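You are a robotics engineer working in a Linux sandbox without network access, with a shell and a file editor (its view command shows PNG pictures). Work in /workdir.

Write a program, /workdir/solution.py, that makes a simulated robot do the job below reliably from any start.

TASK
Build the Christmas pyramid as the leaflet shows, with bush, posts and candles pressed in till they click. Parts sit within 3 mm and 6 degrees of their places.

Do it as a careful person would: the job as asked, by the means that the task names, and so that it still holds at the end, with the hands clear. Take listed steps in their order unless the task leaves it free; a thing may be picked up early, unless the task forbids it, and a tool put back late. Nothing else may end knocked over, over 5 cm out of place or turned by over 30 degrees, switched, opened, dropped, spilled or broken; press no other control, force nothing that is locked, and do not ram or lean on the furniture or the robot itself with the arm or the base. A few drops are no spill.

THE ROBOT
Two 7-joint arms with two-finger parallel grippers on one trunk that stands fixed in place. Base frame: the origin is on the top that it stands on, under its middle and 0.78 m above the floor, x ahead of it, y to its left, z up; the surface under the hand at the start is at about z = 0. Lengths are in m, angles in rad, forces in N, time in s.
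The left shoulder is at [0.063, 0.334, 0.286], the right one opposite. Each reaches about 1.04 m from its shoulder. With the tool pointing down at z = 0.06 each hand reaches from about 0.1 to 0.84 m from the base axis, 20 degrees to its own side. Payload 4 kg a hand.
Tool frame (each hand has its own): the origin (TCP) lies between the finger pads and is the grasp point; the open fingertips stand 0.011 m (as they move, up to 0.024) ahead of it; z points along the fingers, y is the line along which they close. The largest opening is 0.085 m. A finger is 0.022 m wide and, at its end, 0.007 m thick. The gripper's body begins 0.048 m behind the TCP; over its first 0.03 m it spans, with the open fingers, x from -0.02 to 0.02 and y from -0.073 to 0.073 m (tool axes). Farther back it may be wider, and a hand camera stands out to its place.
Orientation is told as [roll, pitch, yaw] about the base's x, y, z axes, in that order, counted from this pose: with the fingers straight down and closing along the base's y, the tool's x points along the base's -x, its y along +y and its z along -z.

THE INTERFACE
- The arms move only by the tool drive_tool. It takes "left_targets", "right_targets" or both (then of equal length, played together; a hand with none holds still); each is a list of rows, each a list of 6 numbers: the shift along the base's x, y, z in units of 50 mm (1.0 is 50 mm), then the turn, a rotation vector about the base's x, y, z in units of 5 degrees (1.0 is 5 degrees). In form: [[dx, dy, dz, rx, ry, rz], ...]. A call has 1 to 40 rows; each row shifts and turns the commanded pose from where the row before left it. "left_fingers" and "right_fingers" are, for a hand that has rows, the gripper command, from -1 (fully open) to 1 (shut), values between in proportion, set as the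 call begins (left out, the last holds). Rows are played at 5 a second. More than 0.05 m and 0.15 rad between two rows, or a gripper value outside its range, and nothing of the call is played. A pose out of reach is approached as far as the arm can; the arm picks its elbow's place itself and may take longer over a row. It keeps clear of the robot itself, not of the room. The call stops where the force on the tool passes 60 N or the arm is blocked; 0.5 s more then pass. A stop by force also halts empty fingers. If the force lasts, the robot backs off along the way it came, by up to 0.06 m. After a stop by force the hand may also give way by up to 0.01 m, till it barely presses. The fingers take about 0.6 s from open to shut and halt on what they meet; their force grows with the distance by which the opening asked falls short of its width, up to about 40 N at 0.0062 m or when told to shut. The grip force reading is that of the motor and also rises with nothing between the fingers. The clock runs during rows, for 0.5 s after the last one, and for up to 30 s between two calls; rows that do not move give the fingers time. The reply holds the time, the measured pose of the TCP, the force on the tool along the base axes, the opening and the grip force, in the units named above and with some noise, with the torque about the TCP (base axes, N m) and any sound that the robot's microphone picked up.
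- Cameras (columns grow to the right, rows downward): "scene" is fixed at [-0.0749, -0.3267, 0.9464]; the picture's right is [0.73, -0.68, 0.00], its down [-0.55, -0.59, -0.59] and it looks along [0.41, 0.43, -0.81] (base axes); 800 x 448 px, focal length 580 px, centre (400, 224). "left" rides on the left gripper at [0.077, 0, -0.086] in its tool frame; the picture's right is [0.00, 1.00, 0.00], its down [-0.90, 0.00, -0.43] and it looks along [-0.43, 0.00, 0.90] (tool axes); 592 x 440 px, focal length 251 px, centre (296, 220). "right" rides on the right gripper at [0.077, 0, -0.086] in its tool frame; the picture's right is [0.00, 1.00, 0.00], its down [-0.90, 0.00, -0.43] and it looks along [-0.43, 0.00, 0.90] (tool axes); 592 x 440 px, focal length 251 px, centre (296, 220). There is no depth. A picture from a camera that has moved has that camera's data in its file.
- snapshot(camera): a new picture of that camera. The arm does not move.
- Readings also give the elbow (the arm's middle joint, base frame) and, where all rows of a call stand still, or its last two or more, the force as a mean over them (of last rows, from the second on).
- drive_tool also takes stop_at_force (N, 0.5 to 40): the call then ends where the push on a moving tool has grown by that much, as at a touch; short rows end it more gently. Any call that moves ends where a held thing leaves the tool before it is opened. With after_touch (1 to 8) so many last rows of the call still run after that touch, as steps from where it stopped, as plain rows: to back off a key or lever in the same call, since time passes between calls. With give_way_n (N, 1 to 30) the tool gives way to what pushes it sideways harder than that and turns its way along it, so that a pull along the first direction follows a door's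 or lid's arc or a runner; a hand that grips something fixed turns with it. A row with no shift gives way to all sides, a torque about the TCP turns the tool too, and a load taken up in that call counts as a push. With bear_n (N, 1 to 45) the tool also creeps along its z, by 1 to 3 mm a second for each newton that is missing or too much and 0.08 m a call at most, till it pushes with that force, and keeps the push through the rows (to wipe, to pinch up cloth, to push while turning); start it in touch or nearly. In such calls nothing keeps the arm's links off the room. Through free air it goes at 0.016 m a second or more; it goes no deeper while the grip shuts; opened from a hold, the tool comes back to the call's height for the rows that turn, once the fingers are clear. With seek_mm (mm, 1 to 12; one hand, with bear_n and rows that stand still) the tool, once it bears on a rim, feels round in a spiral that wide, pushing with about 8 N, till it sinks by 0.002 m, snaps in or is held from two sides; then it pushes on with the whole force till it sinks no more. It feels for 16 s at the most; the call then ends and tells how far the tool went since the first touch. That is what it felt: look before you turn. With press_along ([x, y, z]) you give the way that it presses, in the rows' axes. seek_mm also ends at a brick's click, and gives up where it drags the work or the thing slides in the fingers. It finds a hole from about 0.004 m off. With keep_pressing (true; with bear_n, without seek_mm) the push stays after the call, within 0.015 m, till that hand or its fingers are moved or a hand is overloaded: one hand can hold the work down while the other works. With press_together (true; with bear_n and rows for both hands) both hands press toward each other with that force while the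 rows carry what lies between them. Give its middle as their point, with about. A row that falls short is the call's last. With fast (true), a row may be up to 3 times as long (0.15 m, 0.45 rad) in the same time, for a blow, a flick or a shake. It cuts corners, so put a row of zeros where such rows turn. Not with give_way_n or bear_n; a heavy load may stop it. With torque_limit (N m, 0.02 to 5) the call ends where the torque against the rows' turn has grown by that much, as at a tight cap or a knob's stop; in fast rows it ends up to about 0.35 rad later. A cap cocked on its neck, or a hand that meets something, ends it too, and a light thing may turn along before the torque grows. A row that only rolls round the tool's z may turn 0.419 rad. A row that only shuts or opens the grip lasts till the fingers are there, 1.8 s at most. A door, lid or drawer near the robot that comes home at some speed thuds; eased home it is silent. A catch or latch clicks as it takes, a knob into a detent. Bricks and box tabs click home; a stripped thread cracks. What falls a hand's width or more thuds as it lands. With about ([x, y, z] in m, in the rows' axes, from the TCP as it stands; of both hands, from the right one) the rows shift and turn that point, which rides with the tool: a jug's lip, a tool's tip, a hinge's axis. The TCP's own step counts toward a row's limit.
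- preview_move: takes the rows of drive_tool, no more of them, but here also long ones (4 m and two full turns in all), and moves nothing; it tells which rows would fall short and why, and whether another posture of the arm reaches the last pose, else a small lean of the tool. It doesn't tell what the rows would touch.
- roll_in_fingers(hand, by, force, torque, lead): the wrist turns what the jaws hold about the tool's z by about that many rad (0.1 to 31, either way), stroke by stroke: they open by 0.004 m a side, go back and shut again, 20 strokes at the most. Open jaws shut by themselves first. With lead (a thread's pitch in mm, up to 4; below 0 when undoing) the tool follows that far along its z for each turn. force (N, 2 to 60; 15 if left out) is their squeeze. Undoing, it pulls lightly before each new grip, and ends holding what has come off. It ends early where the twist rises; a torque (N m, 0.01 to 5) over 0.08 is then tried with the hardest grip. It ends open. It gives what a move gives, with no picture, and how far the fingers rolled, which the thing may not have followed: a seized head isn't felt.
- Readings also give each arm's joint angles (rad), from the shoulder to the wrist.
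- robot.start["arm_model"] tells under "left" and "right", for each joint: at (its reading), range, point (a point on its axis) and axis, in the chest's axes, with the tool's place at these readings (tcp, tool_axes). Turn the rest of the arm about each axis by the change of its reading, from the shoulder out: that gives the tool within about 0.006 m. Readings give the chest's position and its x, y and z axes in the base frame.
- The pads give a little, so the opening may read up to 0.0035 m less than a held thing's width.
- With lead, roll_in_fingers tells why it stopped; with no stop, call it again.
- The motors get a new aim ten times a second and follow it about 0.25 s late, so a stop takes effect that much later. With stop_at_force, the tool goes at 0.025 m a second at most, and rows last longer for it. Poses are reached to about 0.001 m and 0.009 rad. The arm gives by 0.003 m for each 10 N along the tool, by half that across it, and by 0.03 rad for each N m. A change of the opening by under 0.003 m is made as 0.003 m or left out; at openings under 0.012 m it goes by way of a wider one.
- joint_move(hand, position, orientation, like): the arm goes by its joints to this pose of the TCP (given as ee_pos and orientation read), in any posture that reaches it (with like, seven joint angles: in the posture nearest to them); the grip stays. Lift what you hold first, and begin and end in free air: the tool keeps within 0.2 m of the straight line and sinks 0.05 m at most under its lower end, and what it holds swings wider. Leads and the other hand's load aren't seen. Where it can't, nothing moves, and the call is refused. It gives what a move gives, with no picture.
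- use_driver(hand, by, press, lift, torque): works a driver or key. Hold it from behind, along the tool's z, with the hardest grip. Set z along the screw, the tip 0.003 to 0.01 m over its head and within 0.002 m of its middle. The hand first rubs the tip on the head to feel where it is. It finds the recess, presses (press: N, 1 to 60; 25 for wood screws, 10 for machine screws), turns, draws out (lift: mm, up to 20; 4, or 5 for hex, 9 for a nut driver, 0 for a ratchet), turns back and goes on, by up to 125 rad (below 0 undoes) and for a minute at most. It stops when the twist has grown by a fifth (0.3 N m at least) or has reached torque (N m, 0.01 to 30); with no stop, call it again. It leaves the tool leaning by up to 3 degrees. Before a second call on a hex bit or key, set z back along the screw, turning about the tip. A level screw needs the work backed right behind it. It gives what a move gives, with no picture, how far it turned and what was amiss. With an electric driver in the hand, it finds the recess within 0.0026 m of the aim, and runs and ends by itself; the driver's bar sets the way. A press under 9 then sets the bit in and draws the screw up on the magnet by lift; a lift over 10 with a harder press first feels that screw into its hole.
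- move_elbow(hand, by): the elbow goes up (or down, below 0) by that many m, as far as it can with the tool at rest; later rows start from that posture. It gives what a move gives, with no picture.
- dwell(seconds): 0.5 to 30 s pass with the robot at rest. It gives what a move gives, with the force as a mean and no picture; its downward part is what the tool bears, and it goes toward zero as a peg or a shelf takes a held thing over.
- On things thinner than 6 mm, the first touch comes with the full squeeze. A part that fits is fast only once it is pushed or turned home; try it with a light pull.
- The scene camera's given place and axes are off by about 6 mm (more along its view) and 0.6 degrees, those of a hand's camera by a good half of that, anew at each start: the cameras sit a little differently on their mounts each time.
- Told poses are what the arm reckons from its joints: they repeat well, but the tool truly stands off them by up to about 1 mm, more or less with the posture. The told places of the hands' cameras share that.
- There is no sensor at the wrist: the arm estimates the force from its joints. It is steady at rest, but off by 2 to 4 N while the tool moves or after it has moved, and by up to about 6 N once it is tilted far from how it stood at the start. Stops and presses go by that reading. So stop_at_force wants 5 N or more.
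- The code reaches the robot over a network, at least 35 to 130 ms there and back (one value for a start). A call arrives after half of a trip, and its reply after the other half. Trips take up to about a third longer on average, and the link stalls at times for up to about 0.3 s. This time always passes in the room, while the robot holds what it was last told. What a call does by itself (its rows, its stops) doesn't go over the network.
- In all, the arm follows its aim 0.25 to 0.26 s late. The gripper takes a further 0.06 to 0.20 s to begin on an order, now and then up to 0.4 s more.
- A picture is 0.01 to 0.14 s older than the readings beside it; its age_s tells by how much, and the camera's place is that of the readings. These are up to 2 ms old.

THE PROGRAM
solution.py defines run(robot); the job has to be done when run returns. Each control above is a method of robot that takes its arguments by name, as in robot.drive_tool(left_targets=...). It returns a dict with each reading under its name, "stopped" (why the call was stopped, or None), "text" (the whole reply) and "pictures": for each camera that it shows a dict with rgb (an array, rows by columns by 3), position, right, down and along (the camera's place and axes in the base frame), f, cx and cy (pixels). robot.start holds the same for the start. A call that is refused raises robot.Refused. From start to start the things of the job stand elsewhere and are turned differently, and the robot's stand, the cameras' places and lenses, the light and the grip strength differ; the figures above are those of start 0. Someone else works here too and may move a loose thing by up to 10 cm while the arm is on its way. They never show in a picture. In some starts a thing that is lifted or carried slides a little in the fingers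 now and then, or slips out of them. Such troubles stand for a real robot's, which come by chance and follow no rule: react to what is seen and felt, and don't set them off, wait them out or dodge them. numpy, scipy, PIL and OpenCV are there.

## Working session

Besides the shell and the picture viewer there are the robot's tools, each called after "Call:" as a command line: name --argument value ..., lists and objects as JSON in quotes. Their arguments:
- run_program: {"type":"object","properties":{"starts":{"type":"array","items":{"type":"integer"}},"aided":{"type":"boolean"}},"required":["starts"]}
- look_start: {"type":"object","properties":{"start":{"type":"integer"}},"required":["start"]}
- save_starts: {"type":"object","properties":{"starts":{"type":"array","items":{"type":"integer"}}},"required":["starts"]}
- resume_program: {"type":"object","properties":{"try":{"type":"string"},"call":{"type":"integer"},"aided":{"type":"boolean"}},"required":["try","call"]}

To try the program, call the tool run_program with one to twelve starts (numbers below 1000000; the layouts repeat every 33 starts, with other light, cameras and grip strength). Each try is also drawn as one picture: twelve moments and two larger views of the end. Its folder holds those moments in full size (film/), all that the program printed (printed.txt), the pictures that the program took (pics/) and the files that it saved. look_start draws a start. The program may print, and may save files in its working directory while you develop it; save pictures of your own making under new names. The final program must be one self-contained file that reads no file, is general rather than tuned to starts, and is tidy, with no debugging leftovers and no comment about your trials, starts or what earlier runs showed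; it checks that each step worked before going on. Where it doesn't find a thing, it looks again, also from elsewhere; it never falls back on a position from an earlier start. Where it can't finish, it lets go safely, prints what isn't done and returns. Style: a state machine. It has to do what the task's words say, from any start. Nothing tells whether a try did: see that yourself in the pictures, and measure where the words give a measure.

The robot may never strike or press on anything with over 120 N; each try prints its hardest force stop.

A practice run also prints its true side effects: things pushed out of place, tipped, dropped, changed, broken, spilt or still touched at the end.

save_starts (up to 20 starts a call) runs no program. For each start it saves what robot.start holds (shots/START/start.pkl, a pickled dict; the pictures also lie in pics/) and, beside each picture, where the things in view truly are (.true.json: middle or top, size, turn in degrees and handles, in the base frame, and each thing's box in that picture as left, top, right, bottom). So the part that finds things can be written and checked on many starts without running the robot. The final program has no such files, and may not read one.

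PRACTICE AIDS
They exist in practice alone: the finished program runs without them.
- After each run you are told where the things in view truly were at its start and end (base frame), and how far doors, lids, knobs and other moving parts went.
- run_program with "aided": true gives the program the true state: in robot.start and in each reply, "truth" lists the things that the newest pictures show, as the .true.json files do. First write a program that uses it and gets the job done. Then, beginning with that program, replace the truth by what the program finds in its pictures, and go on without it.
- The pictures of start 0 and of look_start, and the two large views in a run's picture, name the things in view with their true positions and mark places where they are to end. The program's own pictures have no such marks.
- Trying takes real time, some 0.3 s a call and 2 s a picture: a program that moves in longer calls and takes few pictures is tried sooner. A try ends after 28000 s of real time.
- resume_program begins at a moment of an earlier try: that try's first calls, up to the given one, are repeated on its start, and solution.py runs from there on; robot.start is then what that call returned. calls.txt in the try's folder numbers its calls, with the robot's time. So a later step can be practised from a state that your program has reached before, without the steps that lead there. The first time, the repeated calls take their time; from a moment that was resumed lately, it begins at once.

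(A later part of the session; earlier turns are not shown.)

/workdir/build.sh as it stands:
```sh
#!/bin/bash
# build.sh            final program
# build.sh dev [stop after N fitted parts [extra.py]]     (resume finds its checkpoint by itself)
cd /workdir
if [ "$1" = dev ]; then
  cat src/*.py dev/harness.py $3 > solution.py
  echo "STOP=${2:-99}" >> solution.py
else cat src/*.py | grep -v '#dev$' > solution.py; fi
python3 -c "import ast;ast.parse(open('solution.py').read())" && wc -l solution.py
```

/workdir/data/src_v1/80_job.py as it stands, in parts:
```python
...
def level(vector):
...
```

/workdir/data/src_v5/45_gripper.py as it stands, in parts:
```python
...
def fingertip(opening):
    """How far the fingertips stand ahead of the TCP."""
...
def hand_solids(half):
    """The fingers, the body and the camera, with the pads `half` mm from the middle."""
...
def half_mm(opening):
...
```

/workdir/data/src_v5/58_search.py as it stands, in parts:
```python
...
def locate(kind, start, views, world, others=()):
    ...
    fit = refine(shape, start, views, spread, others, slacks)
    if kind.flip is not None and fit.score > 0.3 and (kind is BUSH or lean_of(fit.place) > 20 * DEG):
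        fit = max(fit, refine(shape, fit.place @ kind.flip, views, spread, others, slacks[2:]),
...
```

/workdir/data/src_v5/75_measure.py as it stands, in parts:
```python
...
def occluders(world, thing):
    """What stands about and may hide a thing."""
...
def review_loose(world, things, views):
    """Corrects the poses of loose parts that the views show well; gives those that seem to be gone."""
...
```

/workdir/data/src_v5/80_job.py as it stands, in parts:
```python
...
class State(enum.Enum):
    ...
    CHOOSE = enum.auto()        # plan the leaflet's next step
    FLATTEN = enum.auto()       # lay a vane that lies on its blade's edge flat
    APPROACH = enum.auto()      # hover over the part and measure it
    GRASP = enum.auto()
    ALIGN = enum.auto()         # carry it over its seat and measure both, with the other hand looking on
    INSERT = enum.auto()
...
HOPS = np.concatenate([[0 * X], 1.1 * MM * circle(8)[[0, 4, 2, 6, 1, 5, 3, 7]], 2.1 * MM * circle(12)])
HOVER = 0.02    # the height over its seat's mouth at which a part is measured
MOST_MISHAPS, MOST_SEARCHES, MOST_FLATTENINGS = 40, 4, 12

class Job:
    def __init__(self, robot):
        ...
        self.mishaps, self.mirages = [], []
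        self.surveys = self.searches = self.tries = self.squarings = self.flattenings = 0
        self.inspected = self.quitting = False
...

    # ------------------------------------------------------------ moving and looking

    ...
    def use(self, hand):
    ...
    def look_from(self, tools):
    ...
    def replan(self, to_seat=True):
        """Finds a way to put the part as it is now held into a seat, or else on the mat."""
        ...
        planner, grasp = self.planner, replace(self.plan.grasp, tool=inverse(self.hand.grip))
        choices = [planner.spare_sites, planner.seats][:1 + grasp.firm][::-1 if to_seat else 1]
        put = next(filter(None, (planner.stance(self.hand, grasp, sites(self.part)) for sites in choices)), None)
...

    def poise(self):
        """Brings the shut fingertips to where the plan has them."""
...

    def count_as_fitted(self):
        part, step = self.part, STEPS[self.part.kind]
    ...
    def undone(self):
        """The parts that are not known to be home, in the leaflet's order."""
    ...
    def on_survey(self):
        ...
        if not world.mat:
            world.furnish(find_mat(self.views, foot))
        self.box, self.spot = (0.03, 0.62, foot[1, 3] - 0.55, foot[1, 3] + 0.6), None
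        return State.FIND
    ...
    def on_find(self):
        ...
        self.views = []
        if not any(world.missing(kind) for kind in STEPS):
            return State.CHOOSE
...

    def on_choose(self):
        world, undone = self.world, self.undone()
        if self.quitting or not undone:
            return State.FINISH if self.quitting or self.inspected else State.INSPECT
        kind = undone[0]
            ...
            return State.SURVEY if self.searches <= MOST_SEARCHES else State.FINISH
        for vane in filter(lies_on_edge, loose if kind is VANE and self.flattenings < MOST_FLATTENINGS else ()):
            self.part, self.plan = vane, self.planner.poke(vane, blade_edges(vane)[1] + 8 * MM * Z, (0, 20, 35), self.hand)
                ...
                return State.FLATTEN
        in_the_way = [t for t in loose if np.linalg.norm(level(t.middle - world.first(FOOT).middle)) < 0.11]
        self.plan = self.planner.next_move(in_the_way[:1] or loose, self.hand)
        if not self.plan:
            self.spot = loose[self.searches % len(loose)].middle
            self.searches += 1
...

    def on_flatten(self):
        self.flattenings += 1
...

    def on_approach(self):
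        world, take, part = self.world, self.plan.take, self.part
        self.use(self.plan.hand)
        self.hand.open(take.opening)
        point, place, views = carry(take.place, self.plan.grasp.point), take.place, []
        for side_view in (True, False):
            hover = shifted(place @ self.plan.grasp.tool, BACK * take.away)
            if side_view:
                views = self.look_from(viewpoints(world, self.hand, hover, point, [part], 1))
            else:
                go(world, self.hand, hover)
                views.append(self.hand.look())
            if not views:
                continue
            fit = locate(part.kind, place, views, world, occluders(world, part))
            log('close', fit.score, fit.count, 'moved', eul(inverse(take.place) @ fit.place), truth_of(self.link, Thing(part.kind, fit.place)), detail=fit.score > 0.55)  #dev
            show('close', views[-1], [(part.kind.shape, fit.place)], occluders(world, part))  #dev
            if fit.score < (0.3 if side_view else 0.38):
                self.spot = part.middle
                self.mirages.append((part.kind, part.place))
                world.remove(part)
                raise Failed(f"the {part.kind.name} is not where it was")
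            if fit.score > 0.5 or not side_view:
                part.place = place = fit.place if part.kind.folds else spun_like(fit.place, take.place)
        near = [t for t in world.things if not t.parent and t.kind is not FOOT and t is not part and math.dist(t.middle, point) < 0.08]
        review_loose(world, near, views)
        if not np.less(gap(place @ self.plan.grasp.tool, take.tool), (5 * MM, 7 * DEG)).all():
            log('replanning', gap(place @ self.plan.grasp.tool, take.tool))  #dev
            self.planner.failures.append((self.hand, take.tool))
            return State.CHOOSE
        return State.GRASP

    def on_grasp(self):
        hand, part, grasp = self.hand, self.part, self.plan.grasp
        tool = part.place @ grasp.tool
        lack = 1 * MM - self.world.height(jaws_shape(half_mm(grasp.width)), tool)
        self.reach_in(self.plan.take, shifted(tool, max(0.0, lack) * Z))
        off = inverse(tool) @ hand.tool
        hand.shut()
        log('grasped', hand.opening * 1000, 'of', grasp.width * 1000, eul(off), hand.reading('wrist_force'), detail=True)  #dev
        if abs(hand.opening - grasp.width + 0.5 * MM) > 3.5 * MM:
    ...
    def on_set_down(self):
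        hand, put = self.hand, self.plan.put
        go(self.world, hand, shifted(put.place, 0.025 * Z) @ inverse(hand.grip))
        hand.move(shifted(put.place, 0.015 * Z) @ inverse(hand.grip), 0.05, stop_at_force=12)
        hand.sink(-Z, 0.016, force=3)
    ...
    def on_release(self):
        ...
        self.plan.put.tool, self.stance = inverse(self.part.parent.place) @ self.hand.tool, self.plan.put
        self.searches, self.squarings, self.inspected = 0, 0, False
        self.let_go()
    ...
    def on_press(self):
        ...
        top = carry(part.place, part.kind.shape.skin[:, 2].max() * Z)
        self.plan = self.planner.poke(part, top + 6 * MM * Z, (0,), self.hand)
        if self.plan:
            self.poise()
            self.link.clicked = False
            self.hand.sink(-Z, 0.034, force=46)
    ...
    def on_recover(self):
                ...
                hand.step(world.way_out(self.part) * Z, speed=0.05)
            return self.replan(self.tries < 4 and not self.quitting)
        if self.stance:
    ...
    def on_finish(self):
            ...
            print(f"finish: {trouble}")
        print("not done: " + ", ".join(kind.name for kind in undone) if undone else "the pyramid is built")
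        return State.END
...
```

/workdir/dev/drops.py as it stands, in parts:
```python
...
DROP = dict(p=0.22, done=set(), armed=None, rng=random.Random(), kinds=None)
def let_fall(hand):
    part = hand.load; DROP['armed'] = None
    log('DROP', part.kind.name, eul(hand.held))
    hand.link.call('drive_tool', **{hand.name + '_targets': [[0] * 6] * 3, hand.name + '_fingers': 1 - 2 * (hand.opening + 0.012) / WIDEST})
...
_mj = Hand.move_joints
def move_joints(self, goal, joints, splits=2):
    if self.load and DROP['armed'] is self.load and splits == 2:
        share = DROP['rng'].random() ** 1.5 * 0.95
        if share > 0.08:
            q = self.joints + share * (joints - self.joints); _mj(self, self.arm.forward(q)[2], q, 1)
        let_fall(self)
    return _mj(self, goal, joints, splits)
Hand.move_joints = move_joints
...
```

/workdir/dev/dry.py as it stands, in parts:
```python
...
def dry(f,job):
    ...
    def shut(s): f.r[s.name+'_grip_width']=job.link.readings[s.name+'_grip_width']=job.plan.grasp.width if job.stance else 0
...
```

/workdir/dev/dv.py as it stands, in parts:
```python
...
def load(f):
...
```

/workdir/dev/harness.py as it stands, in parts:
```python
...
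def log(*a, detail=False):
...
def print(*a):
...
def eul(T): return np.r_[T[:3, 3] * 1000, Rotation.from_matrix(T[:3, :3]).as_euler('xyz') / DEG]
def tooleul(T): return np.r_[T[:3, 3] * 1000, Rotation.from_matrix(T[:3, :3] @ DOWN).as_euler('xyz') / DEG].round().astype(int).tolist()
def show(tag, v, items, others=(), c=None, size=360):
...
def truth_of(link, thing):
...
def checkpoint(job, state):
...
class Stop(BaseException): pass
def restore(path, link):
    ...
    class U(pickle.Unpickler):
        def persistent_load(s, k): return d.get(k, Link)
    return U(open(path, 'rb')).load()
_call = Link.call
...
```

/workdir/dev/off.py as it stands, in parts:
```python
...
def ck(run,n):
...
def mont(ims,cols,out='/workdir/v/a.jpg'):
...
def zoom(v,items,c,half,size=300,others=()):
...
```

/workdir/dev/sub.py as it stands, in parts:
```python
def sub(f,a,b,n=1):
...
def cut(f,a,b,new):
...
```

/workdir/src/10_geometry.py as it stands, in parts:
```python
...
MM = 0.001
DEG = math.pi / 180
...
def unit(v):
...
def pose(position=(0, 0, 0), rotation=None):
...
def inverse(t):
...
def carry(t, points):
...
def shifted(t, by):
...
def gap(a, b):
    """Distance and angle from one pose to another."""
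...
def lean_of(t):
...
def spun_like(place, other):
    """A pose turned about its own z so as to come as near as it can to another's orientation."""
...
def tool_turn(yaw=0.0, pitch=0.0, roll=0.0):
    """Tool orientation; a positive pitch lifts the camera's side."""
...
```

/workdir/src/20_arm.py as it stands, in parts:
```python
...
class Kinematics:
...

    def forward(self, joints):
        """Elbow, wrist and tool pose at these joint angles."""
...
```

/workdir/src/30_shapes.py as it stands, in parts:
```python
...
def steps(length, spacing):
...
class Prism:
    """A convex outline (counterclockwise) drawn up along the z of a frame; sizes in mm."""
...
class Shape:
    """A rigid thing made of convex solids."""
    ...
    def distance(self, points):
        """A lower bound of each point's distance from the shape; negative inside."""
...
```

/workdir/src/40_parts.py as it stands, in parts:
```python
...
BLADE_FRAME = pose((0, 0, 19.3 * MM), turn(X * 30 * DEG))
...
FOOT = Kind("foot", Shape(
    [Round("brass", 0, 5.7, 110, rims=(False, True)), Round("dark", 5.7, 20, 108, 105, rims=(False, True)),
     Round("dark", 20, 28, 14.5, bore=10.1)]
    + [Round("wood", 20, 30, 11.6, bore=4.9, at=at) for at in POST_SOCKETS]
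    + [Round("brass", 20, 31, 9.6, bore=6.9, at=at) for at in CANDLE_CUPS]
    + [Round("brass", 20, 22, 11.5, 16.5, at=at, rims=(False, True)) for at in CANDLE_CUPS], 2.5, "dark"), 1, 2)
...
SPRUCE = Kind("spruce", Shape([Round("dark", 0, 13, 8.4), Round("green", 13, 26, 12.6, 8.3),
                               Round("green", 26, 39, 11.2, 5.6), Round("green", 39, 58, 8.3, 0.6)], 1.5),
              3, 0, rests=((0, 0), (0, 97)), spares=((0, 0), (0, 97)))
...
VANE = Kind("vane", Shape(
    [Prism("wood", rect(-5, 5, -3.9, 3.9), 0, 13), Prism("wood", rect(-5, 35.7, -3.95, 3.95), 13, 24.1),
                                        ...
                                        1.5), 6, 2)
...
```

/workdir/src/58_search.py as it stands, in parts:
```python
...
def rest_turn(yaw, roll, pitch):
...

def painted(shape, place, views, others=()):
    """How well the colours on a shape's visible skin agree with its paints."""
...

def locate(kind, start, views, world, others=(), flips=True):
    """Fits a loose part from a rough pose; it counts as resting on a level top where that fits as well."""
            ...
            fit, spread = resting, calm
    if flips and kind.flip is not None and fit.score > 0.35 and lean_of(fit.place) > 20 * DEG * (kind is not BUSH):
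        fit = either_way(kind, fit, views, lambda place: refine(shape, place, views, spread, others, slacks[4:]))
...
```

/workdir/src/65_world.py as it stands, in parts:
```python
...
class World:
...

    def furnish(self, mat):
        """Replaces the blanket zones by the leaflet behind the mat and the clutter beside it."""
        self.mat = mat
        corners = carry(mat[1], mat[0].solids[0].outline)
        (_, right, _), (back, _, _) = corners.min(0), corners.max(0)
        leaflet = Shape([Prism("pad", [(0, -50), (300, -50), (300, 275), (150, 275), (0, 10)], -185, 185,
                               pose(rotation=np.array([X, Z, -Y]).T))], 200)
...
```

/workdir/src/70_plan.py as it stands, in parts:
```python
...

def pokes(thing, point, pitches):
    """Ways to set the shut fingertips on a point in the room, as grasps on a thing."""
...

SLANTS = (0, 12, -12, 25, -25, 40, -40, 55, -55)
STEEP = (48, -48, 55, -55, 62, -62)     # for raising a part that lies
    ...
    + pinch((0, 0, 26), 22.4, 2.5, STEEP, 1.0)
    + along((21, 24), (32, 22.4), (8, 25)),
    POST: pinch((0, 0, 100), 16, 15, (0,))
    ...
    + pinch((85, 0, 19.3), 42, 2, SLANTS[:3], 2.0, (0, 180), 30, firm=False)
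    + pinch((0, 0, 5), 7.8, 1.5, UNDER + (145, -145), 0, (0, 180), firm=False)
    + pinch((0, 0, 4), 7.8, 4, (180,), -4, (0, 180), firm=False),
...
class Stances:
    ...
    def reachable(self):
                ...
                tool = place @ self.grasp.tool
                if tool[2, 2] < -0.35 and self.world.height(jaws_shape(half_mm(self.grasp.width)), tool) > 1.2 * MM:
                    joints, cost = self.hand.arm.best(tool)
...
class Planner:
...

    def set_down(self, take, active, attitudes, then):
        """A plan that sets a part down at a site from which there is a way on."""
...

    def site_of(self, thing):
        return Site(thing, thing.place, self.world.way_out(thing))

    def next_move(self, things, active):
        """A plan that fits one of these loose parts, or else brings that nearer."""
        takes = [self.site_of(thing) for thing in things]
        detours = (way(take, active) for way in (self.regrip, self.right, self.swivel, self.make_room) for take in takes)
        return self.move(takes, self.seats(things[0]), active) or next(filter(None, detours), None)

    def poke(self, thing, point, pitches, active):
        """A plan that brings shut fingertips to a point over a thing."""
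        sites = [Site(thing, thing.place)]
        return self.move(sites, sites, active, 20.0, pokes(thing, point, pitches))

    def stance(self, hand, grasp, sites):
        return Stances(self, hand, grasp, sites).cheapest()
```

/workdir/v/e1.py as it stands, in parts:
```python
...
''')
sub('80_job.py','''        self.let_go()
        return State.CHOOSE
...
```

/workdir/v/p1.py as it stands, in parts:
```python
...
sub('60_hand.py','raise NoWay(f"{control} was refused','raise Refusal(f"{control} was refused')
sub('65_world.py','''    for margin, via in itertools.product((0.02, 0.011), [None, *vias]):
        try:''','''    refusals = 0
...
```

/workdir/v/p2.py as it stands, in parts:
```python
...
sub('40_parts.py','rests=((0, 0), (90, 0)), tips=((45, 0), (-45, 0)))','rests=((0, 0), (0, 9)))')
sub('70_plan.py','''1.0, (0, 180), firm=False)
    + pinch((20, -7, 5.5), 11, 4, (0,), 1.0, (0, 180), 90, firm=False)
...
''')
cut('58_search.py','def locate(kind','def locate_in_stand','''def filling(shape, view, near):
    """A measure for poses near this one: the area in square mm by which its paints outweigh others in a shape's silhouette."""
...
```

```bash
cd /workdir; cat > v/p3.py <<'EOF'
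import sys; sys.path.insert(0,'dev')
from sub import *
sub('58_search.py','others=(), flips=True):','others=()):')
sub('58_search.py','if flips and kind.flip','if kind.flip')
# pokes and flattening
cut('70_plan.py','def pokes(','SLANTS =','''def pokes(site, point, pitches):
    """Ways to set the shut fingertips on a point in the room, as grasps on the thing at a site."""
    grasps, back = [], inverse(site.place)
    for yaw, pitch in itertools.product(steps(8, 1) * 2 * math.pi if site.thing.kind.folds else (0,), pitches):
        rotation = tool_turn(yaw, pitch * DEG)
        lowest = np.array([-11 * MM * np.sign(pitch), 0, fingertip(0)])
        grasps.append(Grasp(back @ pose(point - rotation @ lowest, rotation), carry(back, point), 0.0, abs(pitch) / 15))
    return grasps


def blade_edges(place):
    """The lower and the higher edge of a vane's blade, near its end."""
    return sorted(carry(place @ BLADE_FRAME, MM * np.array([(80, 20, 0), (80, -20, 0)])), key=lambda point: point[2])


''')
sub('70_plan.py','''    + pinch((0, 0, 5), 7.8, 1.5, UNDER''','''    + [grasp for roll, width in ((50, 13.4), (68, 13.2), (87, 11.4))
       for grasp in pinch((17, 0, 18.5), width, 3.5, SLANTS[:3], 2.0, (0, 180), roll, firm=False)]
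    + pinch((0, 0, 5), 7.8, 1.5, UNDER''')
sub('70_plan.py','''                if tool[2, 2] < -0.35 and self''','''                across = -self.hand.side * tool[1, 3]
                if tool[2, 2] < -0.35 and across < 0.22 and self''')
cut('70_plan.py','    def set_down(self','    def site_of(','''    def set_down(self, take, active, spare, then=None):
        """A plan that sets a part down at one of some sites from which there is a way on."""
        for _ in range(10):
            plan = spare and self.move([take], spare, active, 20.0)
            if not plan or not then or then(plan.put.site, plan.hand):
                return plan
            spare.remove(plan.put.site)
        return None

    def regrip(self, take, active):
        return self.set_down(take, active, self.spare_sites(take.thing), self.fit)

    def right(self, take, active):
        """A plan that leaves an overturned part more nearly the right way up."""
        kind = take.thing.kind
        better = [a for a in kind.spares + kind.tips if lean_of(rest_turn(0, *a)) < lean_of(take.place) - 30 * DEG]
        return self.set_down(take, active, self.spare_sites(take.thing, better))

    def flatten(self, take, active):
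        """A plan that presses on the raised edge of a fallen vane's blade, if that has room to come down."""
        low, high = blade_edges(take.place)
        if take.thing.kind is not VANE or not 35 * DEG < lean_of(take.place) < 100 * DEG or high[2] - low[2] < 6 * MM:
            return None
        landing = low + math.dist(low, high) * unit(level(high - low)) + 5 * MM * Z
        landing = landing + np.outer((-0.035, -0.015, 0.01), take.place[:3, 0])
        if min(shape.distance(carry(inverse(where), landing)).min() for shape, where in self.world.bodies(take.thing)) < 9 * MM:
            return None
        return self.poke(take, high + 8 * MM * Z, (0, 20, 35), active)

    def swivel(self, take, active):
        """A plan that moves an overturned part, as it lies, to where it can be flattened or righted."""
        rest = min(take.thing.kind.rests, key=lambda a: abs(lean_of(rest_turn(0, *a)) - lean_of(take.place)))
        return self.set_down(take, active, self.spare_sites(take.thing, [rest]),
                             lambda site, hand: self.flatten(site, hand) or self.right(site, hand))

    def make_room(self, take, active):
        """A plan that takes away a loose part which keeps the hands from this one."""
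        world, thing, everything = self.world, take.thing, self.world.things

        def ways(without):
            world.things = [t for t in everything if t not in without]
            count = sum(bool(self.stance(hand, grasp, [take])) for grasp in GRASPS[thing.kind] for hand in world.hands)
            world.things = everything
            return count

        near = sorted((t for t in everything if t.kind in STEPS and not t.parent and t is not thing),
                      key=lambda t: nearness(thing.kind.shape, thing.place, [t.body], 0.2))[:3]
        at_present = ways(())
        for blockers in (*itertools.combinations(near, 1), *itertools.combinations(near, 2), near):
            for blocker in blockers if ways(blockers) > at_present else ():
                aside = [site for site in self.spare_sites(blocker) if math.dist(site.place[:3, 3], thing.middle) > 0.15]
                plan = self.set_down(self.site_of(blocker), active, aside)
                if plan:
                    return plan
        return None

''')
cut('70_plan.py','    def next_move(','    def stance(','''    def next_move(self, things, active):
        """A plan that fits one of these loose parts, or else brings that nearer."""
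        takes, ways = [self.site_of(thing) for thing in things], (self.flatten, self.regrip, self.right, self.swivel, self.make_room)
        detours = (way(take, active) for way in ways for take in takes)
        return self.move(takes, self.seats(things[0]), active) or next(filter(None, detours), None)

    def poke(self, site, point, pitches, active):
        """A plan that brings shut fingertips to a point over a thing."""
        sites = [replace(site, rise=0.025)]
        return self.move(sites, sites, active, 20.0, pokes(site, point, pitches))

''')
J='80_job.py'
sub(J,'MOST_MISHAPS, MOST_SEARCHES, MOST_FLATTENINGS = 40, 4, 12','MOST_SECONDS, MOST_MISHAPS, MOST_DETOURS, MOST_SEARCHES = 3300, 40, 12, 4')
cut(J,'        self.surveys = self.searches','    # ------------------------------------------------------------ moving and','''        self.surveys = self.searches = self.approaches = self.tries = self.detours = self.squarings = 0
        self.inspected = False

    @property
    def strain(self):
        """The share of its patience that the job has used up."""
        return max(self.link.readings["t"] / MOST_SECONDS, len(self.mishaps) / MOST_MISHAPS, self.detours / MOST_DETOURS)

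    @property
    def quitting(self):
        return self.strain >= 1

    def run(self, state=State.SURVEY):
        while state is not State.END:
            checkpoint(self, state)  #dev
            try:
                state = getattr(self, "on_" + (state if self.strain < 1.1 else State.FINISH).name.lower())()
            except Failed as trouble:
                print(f"{state.name.lower()}: {trouble}")
                log('FAILED', state.name, trouble)  #dev
                self.mishaps.append(state)
                state = State.RECOVER

''')
sub(J,'[::-1 if to_seat else 1]','[::-1 if to_seat and not self.quitting else 1]')
sub(J,'self.replan(self.tries < 4 and not self.quitting)','self.replan(self.tries < 4)')
cut(J,'    def poise(self):','    def count_as_fitted','')
cut(J,'        if not any(world.missing(kind) for kind in STEPS):','    def on_choose','''        if self.quitting or not any(world.missing(kind) for kind in STEPS):
            return State.CHOOSE
        self.searches += 1
        if self.searches > MOST_SEARCHES:
            return State.CHOOSE
        self.spot = next(iter(leads + [t.middle for t in world.things if t.doubted]), None)
        return State.SEARCH if self.spot is not None and self.searches % 2 else State.SURVEY

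''')
cut(J,'        for vane in filter(lies_on_edge','        in_the_way =','')
cut(J,'    def on_flatten(self):','    def on_grasp(','''    def on_approach(self):
        world, take, grasp, part = self.world, self.plan.take, self.plan.grasp, self.part
        self.use(self.plan.hand)
        self.hand.open(take.opening)
        self.approaches += 1
        point, place, views = carry(take.place, grasp.point), take.place, []
        for last, leeway in ((False, (15 * MM, 25 * DEG)), (True, (5 * MM, 7 * DEG))):
            hover = shifted(place @ grasp.tool, BACK * take.away)
            if last:
                go(world, self.hand, hover)
                views.append(self.hand.look())
            else:
                views = self.look_from(viewpoints(world, self.hand, hover, point, [part], 1))
            if not views:
                continue
            fit = locate(part.kind, place, views, world, occluders(world, part))
            log('close', fit.score, fit.count, 'moved', eul(inverse(take.place) @ fit.place), truth_of(self.link, Thing(part.kind, fit.place)), detail=fit.score > 0.55)  #dev
            show('close', views[-1], [(part.kind.shape, fit.place)], occluders(world, part))  #dev
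            if fit.score < (0.38 if last else 0.3) and (last or fit.count > 50):
                self.spot = part.middle
                self.mirages.append((part.kind, part.place))
                world.remove(part)
                raise Failed(f"the {part.kind.name} is not where it was")
            if fit.score > 0.5 or last:
                part.place = place = fit.place if part.kind.folds else spun_like(fit.place, take.place)
            if not np.less(gap(place @ grasp.tool, take.tool), leeway).all():
                log('replanning', gap(place @ grasp.tool, take.tool))  #dev
                if self.approaches > 1:
                    self.planner.failures.append((self.hand, take.tool))
                return State.CHOOSE
        near = [t for t in world.things if not t.parent and t.kind is not FOOT and t is not part and math.dist(t.middle, point) < 0.08]
        review_loose(world, near, views)
        self.approaches = 0
        return State.GRASP if grasp.width else State.FLATTEN

    def on_flatten(self):
        hand, part, (low, high) = self.hand, self.part, blade_edges(self.part.place)
        width, outward = math.dist(low, high), unit(level(high - low))
        angles = np.linspace(math.asin((high - low)[2] / width), 3.5 * MM / width, 14)
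        arc = [low + width * (math.cos(angle) * outward + math.sin(angle) * Z) - 2 * MM * outward for angle in angles]
        log('FLATTEN', hand.name, tooleul(hand.tool), eul(self.part.place), truth_of(self.link, self.part))  #dev
        self.detours, self.spot = self.detours + 1, part.middle
        self.world.remove(part)
        hand.move(part.place @ self.plan.grasp.tool, 0.05, stop_at_force=12)
        try:
            hand.follow([shifted(hand.tool, point - carry(part.place, self.plan.grasp.point)) for point in arc])
        except NoWay:
            self.world.stands.append((VANE_HOLDER.shape, pose(arc[-1] - 4 * MM * Z)))
        hand.step(BACK * Z)
        return State.SEARCH

''')
sub(J,'''        hand, put = self.hand, self.plan.put
        go(self.world, hand, shifted(put.place, 0.025''','''        hand, put = self.hand, self.plan.put
        self.detours += 1
        go(self.world, hand, shifted(put.place, 0.025''')
sub(J,'self.searches, self.squarings, self.inspected = 0, 0, False','self.searches, self.detours, self.squarings, self.inspected = 0, 0, 0, False')
sub(J,'''self.planner.poke(part, top + 6 * MM * Z, (0,), self.hand)
        if self.plan:
            self.poise()
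''','''self.planner.poke(Site(part, part.place), top + 6 * MM * Z, (0,), self.hand)
        if self.plan:
            self.use(self.plan.hand)
            go(self.world, self.hand, shifted(self.plan.take.tool, BACK * Z))
            self.hand.shut()
            self.hand.move(self.plan.take.tool, 0.05, stop_at_force=12)
''')
sub(J,'''        print("not done: " + ", ".join(kind.name for kind in undone) if undone else "the pyramid is built")''','''        faults = [kind.name for kind in undone] + [f"{t.kind.name} (not seen in its seat)" for t in self.world.things if t.doubted]
        print("not done: " + ", ".join(faults) if faults else "the pyramid is built")''')
sub(J,'''    FLATTEN = enum.auto()       # lay a vane that lies on its blade's edge flat
    APPROACH = enum.auto()      # hover over the part and measure it
''','''    APPROACH = enum.auto()      # hover over the part and measure it
    FLATTEN = enum.auto()       # lay a vane that lies on its blade's edge flat
''')
s=open('dev/harness.py').read()
s=s.replace("    return U(open(path, 'rb')).load()","    job, state = U(open(path, 'rb')).load()\n    for k in ('detours', 'approaches'): job.__dict__.setdefault(k, 0)\n    return job, state")
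open('dev/harness.py','w').write(s)
s=open('dev/drops.py').read()
s=s.replace("joints, splits=2):","joints):").replace(" and splits == 2:",":\n        DROP['armed'] = None").replace("[2], q, 1)","[2], q)").replace("joints, splits)","joints)")
open('dev/drops.py','w').write(s)
EOF
python3 v/p3.py; ./build.sh dev; cat dev/dry.py; for r in 019_start0 019_start12 019_start7 019_start2 019_start5 020_start22 020_start9 020_start24; do echo $r; grep -E 'SQUARE| turntable [0-9]|~turntable [0-9]|hub [0-9]\.' runs/$r/log.txt | grep -v 'found\|seat' | awk '{print $1,$2,$(NF>12?10:3)}' | tr -d ']' | awk '{printf "%s:%s ", substr($2,1,4), $3} END {print ""}' | cut -c1-700; done
```

```text
2609 solution.py
# dry run of the state machine with perfect (stubbed) perception: python3 dev/dry.py survey:2 | 014_start7:ck
exec(open('/workdir/dev/off.py').read())
VERB='-v' in sys.argv
def log(*a,detail=False):
    if a[0] in ('PLAN','FAILED','REPLAN','detour','FLATTEN','UNWATCHED','no side view','skipped view','SQUARE','replanning') and (VERB or a[0]!='PLAN' or a[4] is None or a[6]+a[7]>5): print('%.0f'%time.process_time(),' '.join(map(fmt,a))[:170])
def show(*a,**k): pass
def checkpoint(*a): pass
def from_survey(s):
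    f=Fake(s); job=Job(f); cache=f'/workdir/data/world_{s}.pkl'
    if not os.path.exists(cache):
        S=pickle.load(open(f'/workdir/data/survey_{s}.pkl','rb')); H={h.name:h for h in job.hands}
        for h,e in pickle.load(open(f'/workdir/data/mount_{s}.pkl','rb')).items(): H[h].mount.error=e
        for p in S:
            if p['rgb'].ndim<3: p['rgb']=cv2.imdecode(p['rgb'],1)
        V=[View(p,H[p['hand']].mount,p['width']) for p in S if p['tag']=='s']
        F=min(likenesses(FOOT,search(FOOT,V,(.2,.55,-.3,.3),job.world)[0].place),key=lambda p:abs(yaw_of(p)))
        w=job.world; w.add(FOOT,F); w.furnish(find_mat(V,F)); find_missing(w,V,(0.03,0.62,F[1,3]-.55,F[1,3]+.6),[])
        dump_world(w,cache)
    load_world(job.world,cache)
    for t in job.world.things: t.place=shifted(t.place,max(0,-job.world.height(*t.body))*Z)
    return f,job
def dump_world(w,cache): pickle.dump(([(t.kind.name,t.place) for t in w.things],[(sh.solids[0].__dict__,p) for sh,p in w.stands],w.mat[0].solids[0].outline,w.mat[1]),open(cache,'wb'))
def load_world(w,cache):
    things,stands,outline,mp=pickle.load(open(cache,'rb')); K={k.name:k for k in [FOOT,VANE_HOLDER,*STEPS]}
    w.things=[Thing(K[n],p) for n,p in things]
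    w.stands=[(next(r for r in STANDS.values() if r.solids[0].z1==d['z1']),p) for d,p in stands]
    w.furnish((Shape([Prism('mat',outline[:,:2]/MM,-20,0)],50),mp))
def dry(f,job):
    global register,locate,review_loose,track_foot,track_spindle,track_rotor,in_seat,fit_grip,review_fitted,find_missing
    saved=find_missing
    class V:
        def __init__(s,t): s.tool=t
    Hand.look=lambda s:V(s.tool)
    locate=lambda kind,start,*a:Fit(start,.8,200)
    register=review_fitted=lambda *a:None; review_loose=lambda *a:[]
    track_foot=track_spindle=track_rotor=in_seat=lambda *a:True
    def find_missing(w,*a):
        if w.missing(VANE):
            p=job.part.place; m=carry(p,VANE.shape.middle); w.add(VANE,laid(VANE.shape,rest_turn(math.atan2(p[1,0],p[0,0])+.1,-32,11),np.r_[m[:2],w.floor(m,VANE)]))
            t=w.things[-1]; t.place=shifted(t.place,-w.height(*t.body)*Z)
        return []
    fit_grip=lambda w,h,v,p:Fit(h.held,.8,100)
    def shut(s): f.r[s.name+'_grip_width']=job.link.readings[s.name+'_grip_width']=job.plan.grasp.width if job.stance else 0
    Hand.shut=shut
    sink=Hand.sink
    def sink2(s,d,way,force=4):
        if force>10: s.link.clicked=True
        else: sink(s,d,way,force)
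    Hand.sink=sink2
    for h in job.hands:
        h.mount.known=True; T=pose((0.30,0.63*h.side,0.33),tool_turn(math.pi+0.5*h.side)); f.put(h.name,T,h.arm.best(T)[0])
    job.link.readings.update(f.r); job.hand=job.hands[1]; t0=time.process_time()
    job.run(State.CHOOSE); print('sim %.0f cpu %.0f calls %d'%(f.t,time.process_time()-t0,DEV['calls']))
if __name__=='__main__': dry(*from_survey(int(sys.argv[1])))
019_start0
~tur:-60.0 FITT:turntable ~tur:-59.8 ~tur:-60.2 ~tur:-60.2 ~tur:-59.5 ~tur:-59.4 ~tur:-59.3 ~hub:60.4 ~hub:60.4 ~hub:60.4 ~hub:61.0 ~hub:61.1 ~hub:61.0 hub:61.3 ~hub:61.5 hub:61.2 ~hub:61.6 hub:61.1 ~hub:61.7 hub:61.3 ~tur:-60.7 ~hub:61.0 
019_start12
~tur:60.4 FITT:turntable ~tur:60.3 ~tur:59.9 ~tur:60.0 ~tur:59.9 ~tur:60.0 ~tur:59.2 ~hub:0.5 ~hub:0.6 ~hub:0.4 ~hub:0.1 ~hub:0.1 ~hub:0.1 ~hub:0.6 ~hub:0.3 ~hub:0.7 ~hub:1.1 ~hub:1.7 ~hub:1.6 hub:1.9 ~tur:60.3 hub:1.4 
019_start7
~tur:-59.4 FITT:turntable ~tur:-59.4 ~tur:-59.0 ~tur:-59.0 ~tur:-58.9 ~tur:-59.0 ~tur:-59.7 ~hub:0.0 ~hub:-0.0 ~hub:0.3 ~hub:0.3 ~hub:0.3 ~hub:0.4 ~hub:-0.1 ~hub:0.0 ~hub:0.5 ~hub:0.5 ~hub:0.7 ~hub:0.9 ~hub:-0.1 ~tur:-58.8 ~hub:0.6 
019_start2
~tur:179.6 FITT:turntable ~tur:179.6 ~tur:179.1 ~tur:179.0 ~tur:-179.5 ~tur:-179.7 ~tur:-179.5 ~tur:-179.4 ~hub:-120.5 ~tur:-178.2 ~hub:-120.4 ~hub:-120.5 ~hub:-120.4 ~hub:-120.6 ~hub:-120.5 ~hub:-120.6 ~hub:-120.5 ~hub:-120.4 ~hub:-120.3 ~hub:-120.4 ~hub:-120.7 ~hub:-121.5 ~tur:179.7 ~hub:-121.4 
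019_start5
~tur:-60.4 FITT:turntable ~tur:-60.5 ~tur:-59.8 ~tur:-59.7 ~tur:-59.3 ~tur:-59.5 ~tur:-59.6 ~hub:60.3 ~hub:60.2 ~hub:59.5 ~hub:59.6 ~hub:59.8 ~hub:59.6 ~hub:59.5 ~hub:60.5 ~hub:59.8 ~hub:59.8 ~hub:59.4 ~hub:59.8 ~hub:60.4 ~tur:-61.0 hub:60.0 
020_start22
~tur:-179.6 FITT:turntable ~tur:-179.7 ~tur:-178.6 ~tur:-178.6 ~tur:-179.8 ~tur:-179.7 ~tur:-179.5 ~hub:-0.6 ~hub:-0.5 hub:-0.1 ~hub:-0.2 ~hub:0.0 ~hub:-0.1 ~hub:-0.6 ~hub:-0.6 ~hub:-1.4 hub:-1.5 hub:-0.3 hub:-1.0 hub:-0.2 ~tur:179.8 hub:-1.5 
020_start9
~tur:-60.4 FITT:turntable ~tur:-60.5 ~tur:-60.7 ~tur:-60.5 ~tur:-60.3 ~tur:-60.4 ~tur:-59.2 ~tur:-59.1 ~tur:-57.6 turn:-56.5 ~tur:-55.9 ~tur:-55.7 SQUA:-4.29 ~tur:-61.1 ~tur:-59.9 ~tur:-59.9 ~tur:-60.0 ~hub:-59.8 ~hub:-59.9 ~hub:-59.6 ~hub:-59.7 ~hub:-59.7 turn:-55.6 ~hub:-59.7 ~hub:-59.0 turn:-59.8 ~hub:-59.2 ~hub:-59.9 ~hub:-60.1 ~hub:-59.7 ~tur:-60.1 ~hub:-60.3 turn:-57.1 ~hub:-59.6 ~hub:-59.3 ~tur:-58.9 hub:-60.4 
020_start24
~tur:-60.1 FITT:turntable ~tur:-60.1 ~tur:-60.2 ~tur:-60.0 ~tur:-60.0 ~tur:-60.2 ~tur:-60.7 hub:-65.6 ~hub:-65.7 ~hub:-65.9 ~hub:-66.1 hub:-65.5 ~tur:-60.7 ~tur:-60.4 ~hub:-65.1 ~hub:-65.9 ~hub:-66.2 ~hub:-65.9 ~hub:-66.5 ~hub:-66.6 ~hub:-66.5 ~tur:-60.7 hub:-65.0 ~tur:-61.0 ~hub:-66.4 ~hub:-66.7 ~hub:-67.6 SQUA:7.62 ~hub:-61.0 ~tur:-62.4 ~hub:-60.5 
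```

```bash
cd /workdir; for n in 2 18 25; do python3 dev/dry.py $n 2>&1 | tail -6; done; python3 - <<'EOF'
import json,glob
for s in range(33):
    seen={}
    for f in glob.glob(f'/workdir/shots/{s}/**/*.true.json',recursive=True):
        d=json.load(open(f)); d=d if isinstance(d,list) else d.get('things',d)
        for t in d: seen[t['name']]=t
    odd=[(t['name'],[round(x*1000) for x in t['centre']],t['tilt']) for t in seen.values() if t.get('tilt',0)>8]
    if odd: print(s,odd)
EOF
```

```text
34 no side view the right hand has no clear way
34 no side view the right hand has no clear way
51 PLAN vane left seat None cost 0.79 0.79 grasp (84 -46 28 -56 6 163) take (309 345 62 0 20 67) 0 put (309 345 62 0 20 67) 0
51 FLATTEN left (309 345 112 0 20 68) [335.5 420.9 3.5 -56.0 -3.2 -107.8] 
the pyramid is built
sim 894 cpu 53 calls 486
31 no side view the right hand has no clear way
42 no side view the right hand has no clear way
42 no side view the right hand has no clear way
50 PLAN vane left seat None cost 0.42 0.50 grasp (35 -10 36 30 0 0) take (435 387 32 -3 9 102) 44 put (459 238 42 -2 11 68) 44
the pyramid is built
sim 830 cpu 51 calls 482
35 UNWATCHED 0.80
45 no side view the right hand has no clear way
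45 no side view the right hand has no clear way
53 PLAN vane left seat None cost 0.63 0.58 grasp (43 -9 35 -32 -21 -167) take (184 218 40 0 -21 167) 44 put (463 268 39 2 -36 -159) 44
the pyramid is built
sim 831 cpu 55 calls 482
1 [('wooden vane', [227, 389, 7], 33)]
3 [('wooden vane', [377, 586, 7], 33)]
5 [('turned spruce', [554, -193, 11], 97)]
6 [('turned spruce', [264, -527, 11], 97)]
8 [('wooden vane', [491, 393, 12], 24)]
13 [('wooden vane', [502, 576, 7], 33)]
18 [('cross beam', [150, -48, 13], 17)]
22 [('white turntable', [508, -320, 23], 10)]
24 [('cross beam', [147, -162, 13], 9), ('wooden vane', [268, 313, 11], 31)]
25 [('cross beam', [145, -34, 13], 10)]
27 [('cross beam', [142, -24, 13], 9)]
29 [('wooden vane', [214, 573, 7], 33)]
32 [('turned spruce', [552, -458, 11], 97)]
```

```bash
cd /workdir; ls runs/020_start6/ck | sort -n | head -20 | tr '\n' ' '; python3 v/t18.py 450 020_start6:$(grep -m1 -- '-- FIND' runs/020_start6/log.txt | cut -d/ -f1):264,-527,15:110:4
```

```text
index.txt 50.pkl 59.pkl 66.pkl 81.pkl 93.pkl 101.pkl 114.pkl 127.pkl 131.pkl 143.pkl 152.pkl 161.pkl 216.pkl 228.pkl 232.pkl 241.pkl 251.pkl 256.pkl 266.pkl 
```

View /workdir/v/a.jpg

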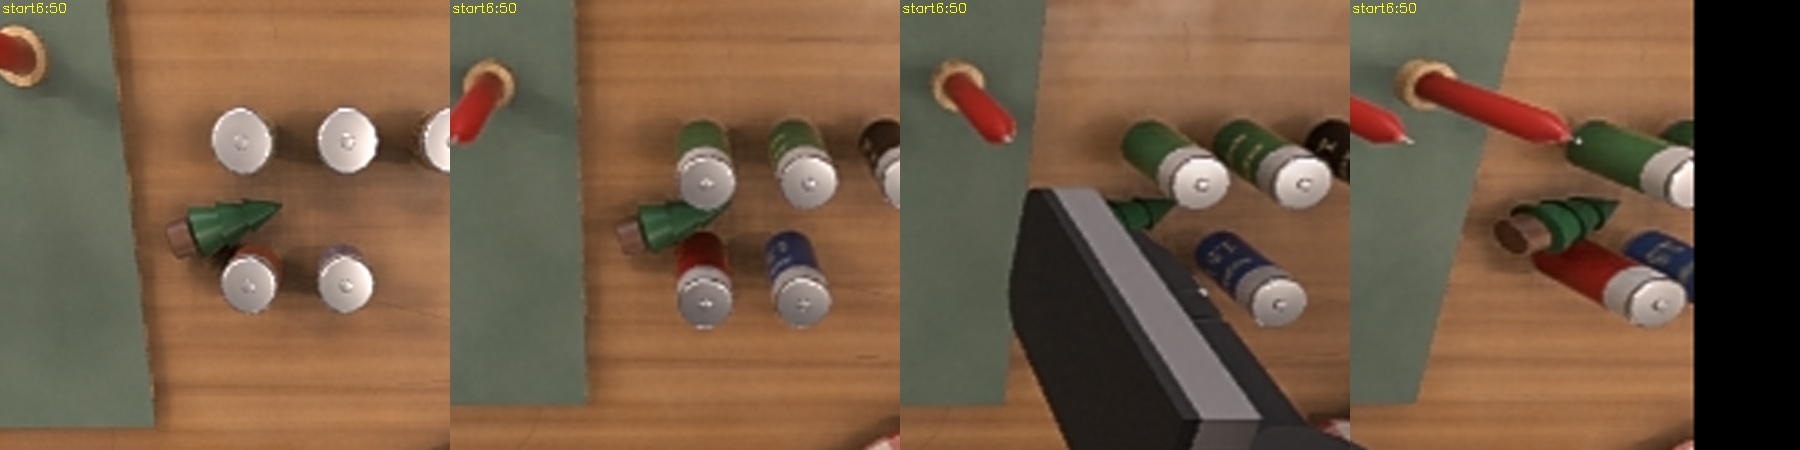

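```bash
cd /workdir; cat > v/p4.py <<'EOF'
import sys; sys.path.insert(0,'dev')
from sub import *
sub('65_world.py','''    def furnish(self, mat):
        """Replaces the blanket zones by the leaflet behind the mat and the clutter beside it."""
        self.mat = mat
        corners = carry(mat[1], mat[0].solids[0].outline)
        (_, right, _), (back, _, _) = corners.min(0), corners.max(0)
''','''    def fence(self, leeway=0.0):
        """Sets the zones round the leaflet behind the mat and the clutter beside it, the latter drawn back by a leeway."""
        corners = carry(self.mat[1], self.mat[0].solids[0].outline)
        right, back = corners[:, 1].min() - leeway, corners[:, 0].max()
''')
sub('80_job.py','''            world.furnish(find_mat(self.views, foot))
''','''            world.mat = find_mat(self.views, foot)
            world.fence()
''')
sub('70_plan.py','along((21, 24), (32, 22.4), (8, 25))','along((21, 24), (32, 22.4), (8, 25), (-1, 16.8))')
sub('80_job.py','''        self.plan = self.planner.next_move(in_the_way[:1] or loose, self.hand)
        if not self.plan:
''','''        near_clutter = any(world.zone_room(carry(t.place, kind.shape.sparse)).min() < 0.04 for t in loose)
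        for leeway in LEEWAYS if near_clutter else LEEWAYS[:1]:
            world.fence(leeway)
            self.plan = self.planner.next_move(in_the_way[:1] or loose, self.hand)
            if self.plan:
                break
        else:
            world.fence()
''')
sub('80_job.py','''        world, undone = self.world, self.undone()
        if self.quitting or not''','''        world, undone = self.world, self.undone()
        world.fence()
        if self.quitting or not''')
sub('80_job.py','''HOVER = 0.02 ''','''LEEWAYS = (0.0, 0.008, 0.016, 0.025, 0.04, 0.06, 0.1)   # by which a hand may reach in among the clutter for a part
HOVER = 0.02 ''')
for f in ('dev/dry.py',):
    s=open(f).read()
    s=s.replace("w.furnish(find_mat(V,F))","w.mat=find_mat(V,F); w.fence()").replace("w.furnish((Shape([Prism('mat',outline[:,:2]/MM,-20,0)],50),mp))","w.mat=(Shape([Prism('mat',outline[:,:2]/MM,-20,0)],50),mp); w.fence()")
    open(f,'w').write(s)
EOF
python3 v/p4.py; ./build.sh dev; grep -E 'PLAN spruce|said' runs/020_start6/log.txt | head -5 | cut -c1-150; cat > v/t20.py <<'EOF'
exec(open('/workdir/dev/off.py').read())
job,st=ck('020_start6',int(sys.argv[1])); w=job.world
print(st,[(t.kind.name,eul(t.place).round()) for t in w.loose(SPRUCE)], carry(w.mat[1],w.mat[0].solids[0].outline)*1000)
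t0=time.time(); print(job.on_choose(), time.time()-t0, w.zones[-1][0].solids[0].outline[:,1].max())
job0,_=ck('020_start6',50); p=job.plan
vs=nearest_views(job0.views,p.take.tool[:3,3],3)
sh=Shape(hand_solids(half_mm(p.take.opening))[0],2)
mont([zoom(v,[(sh,p.take.tool),job.part.body],p.take.tool[:3,3],0.07,500) for v in vs],3)
EOF
python3 v/t20.py 161
```

```text
2617 solution.py
131/247 ~said align: the right hand has no clear way
131/247 ~said align: the right hand has no clear way
131/247 ~said align: the right hand has no clear way
131/247 ~said align: the right hand has no clear way
216/476 PLAN spruce right seat 0 cost 0.25 1.53 grasp (4 0 43 0 12 0) take (401 -281 52 0 12 120) 38 put (378 -46 105 0 12 90) 38
State.INSERT [('spruce', array([ 402., -284.,    9.,   -0.,    0.,   -0.])), ('spruce', array([ 402., -232.,    9.,   -0.,    0.,   -0.])), ('spruce', array([ 256., -500.,   12., -154.,   85.,  134.]))] [[ 504.12 -476.04    9.  ]
 [ 504.12  315.96    9.  ]
 [ 159.12  315.96    9.  ]
 [ 159.12 -476.04    9.  ]]
cost 3.16 0.38 1.11
PLAN turntable right seat 0 cost 0.38 1.11 grasp (8 13 34 0 50 60) take (353 -68 261 0 51 120) 36 put (352 -67 91 0 50 120) 36
State.APPROACH 0.695819616317749 -0.5110403747558594
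```

View /workdir/v/a.jpg

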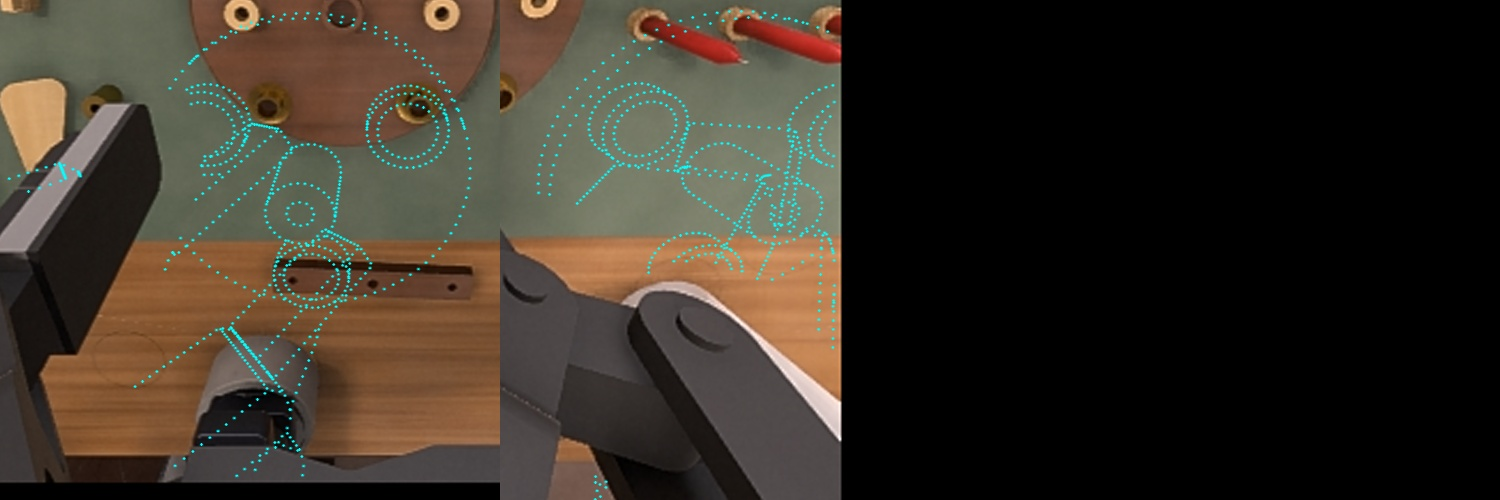

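```bash
cd /workdir; grep -E 'FITTED spruce' runs/020_start6/log.txt | head -3 | cut -c1-60; python3 v/t20.py $(grep -E 'FITTED spruce' runs/020_start6/log.txt | sed -n 2p | cut -d/ -f1)
```

```text
266/574 FITTED spruce 0 (truth [-0.98 -0.10 -0.45] -165.00 1
337/730 FITTED spruce 2 (truth [0.17 0.39 0.32] -153.00 1) a
State.CHOOSE [('spruce', array([ 256., -500.,   12., -154.,   85.,  134.]))] [[ 504.12 -476.04    9.  ]
 [ 504.12  315.96    9.  ]
 [ 159.12  315.96    9.  ]
 [ 159.12 -476.04    9.  ]]
cost 10.49 3.33 2.60
cost 10.50 3.33 2.60
cost 8.02 4.08 1.10
PLAN spruce right seat None cost 3.33 2.60 grasp (-21 0 -9 180 -70 180) take (259 -492 33 -15 -14 -67) 23 put (236 31 46 0 -13 158) 33
State.APPROACH 8.318273067474365 -0.5190403747558594
```

View /workdir/v/a.jpg

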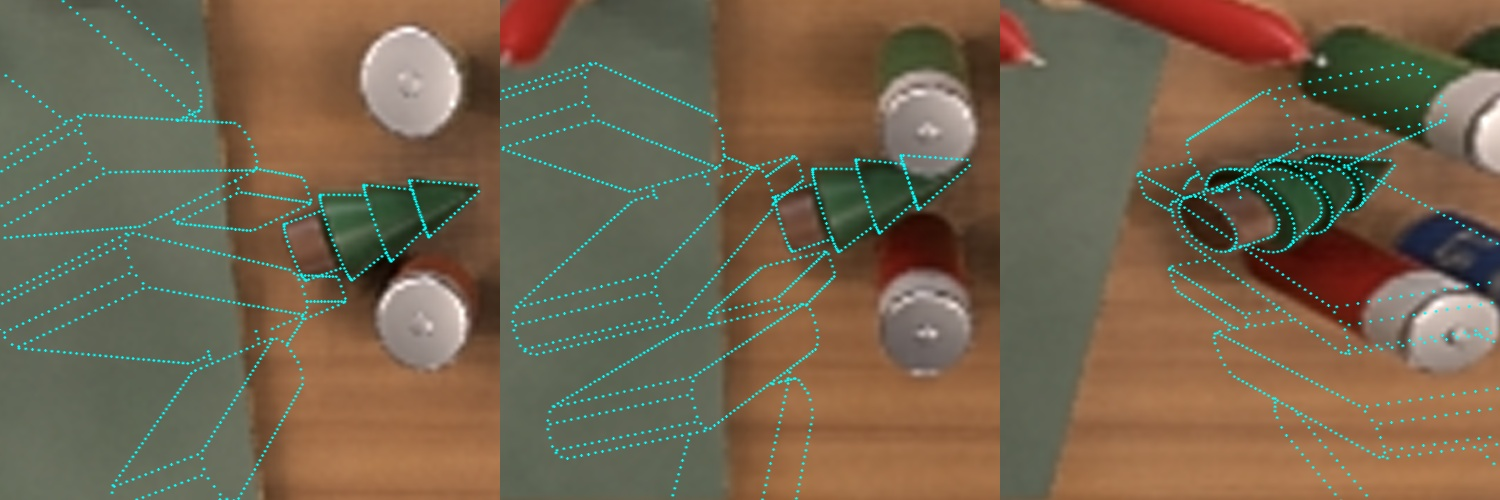

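```bash
cd /workdir; cp -r src data/src_v6
./build.sh dev
```

```text
2617 solution.py
```

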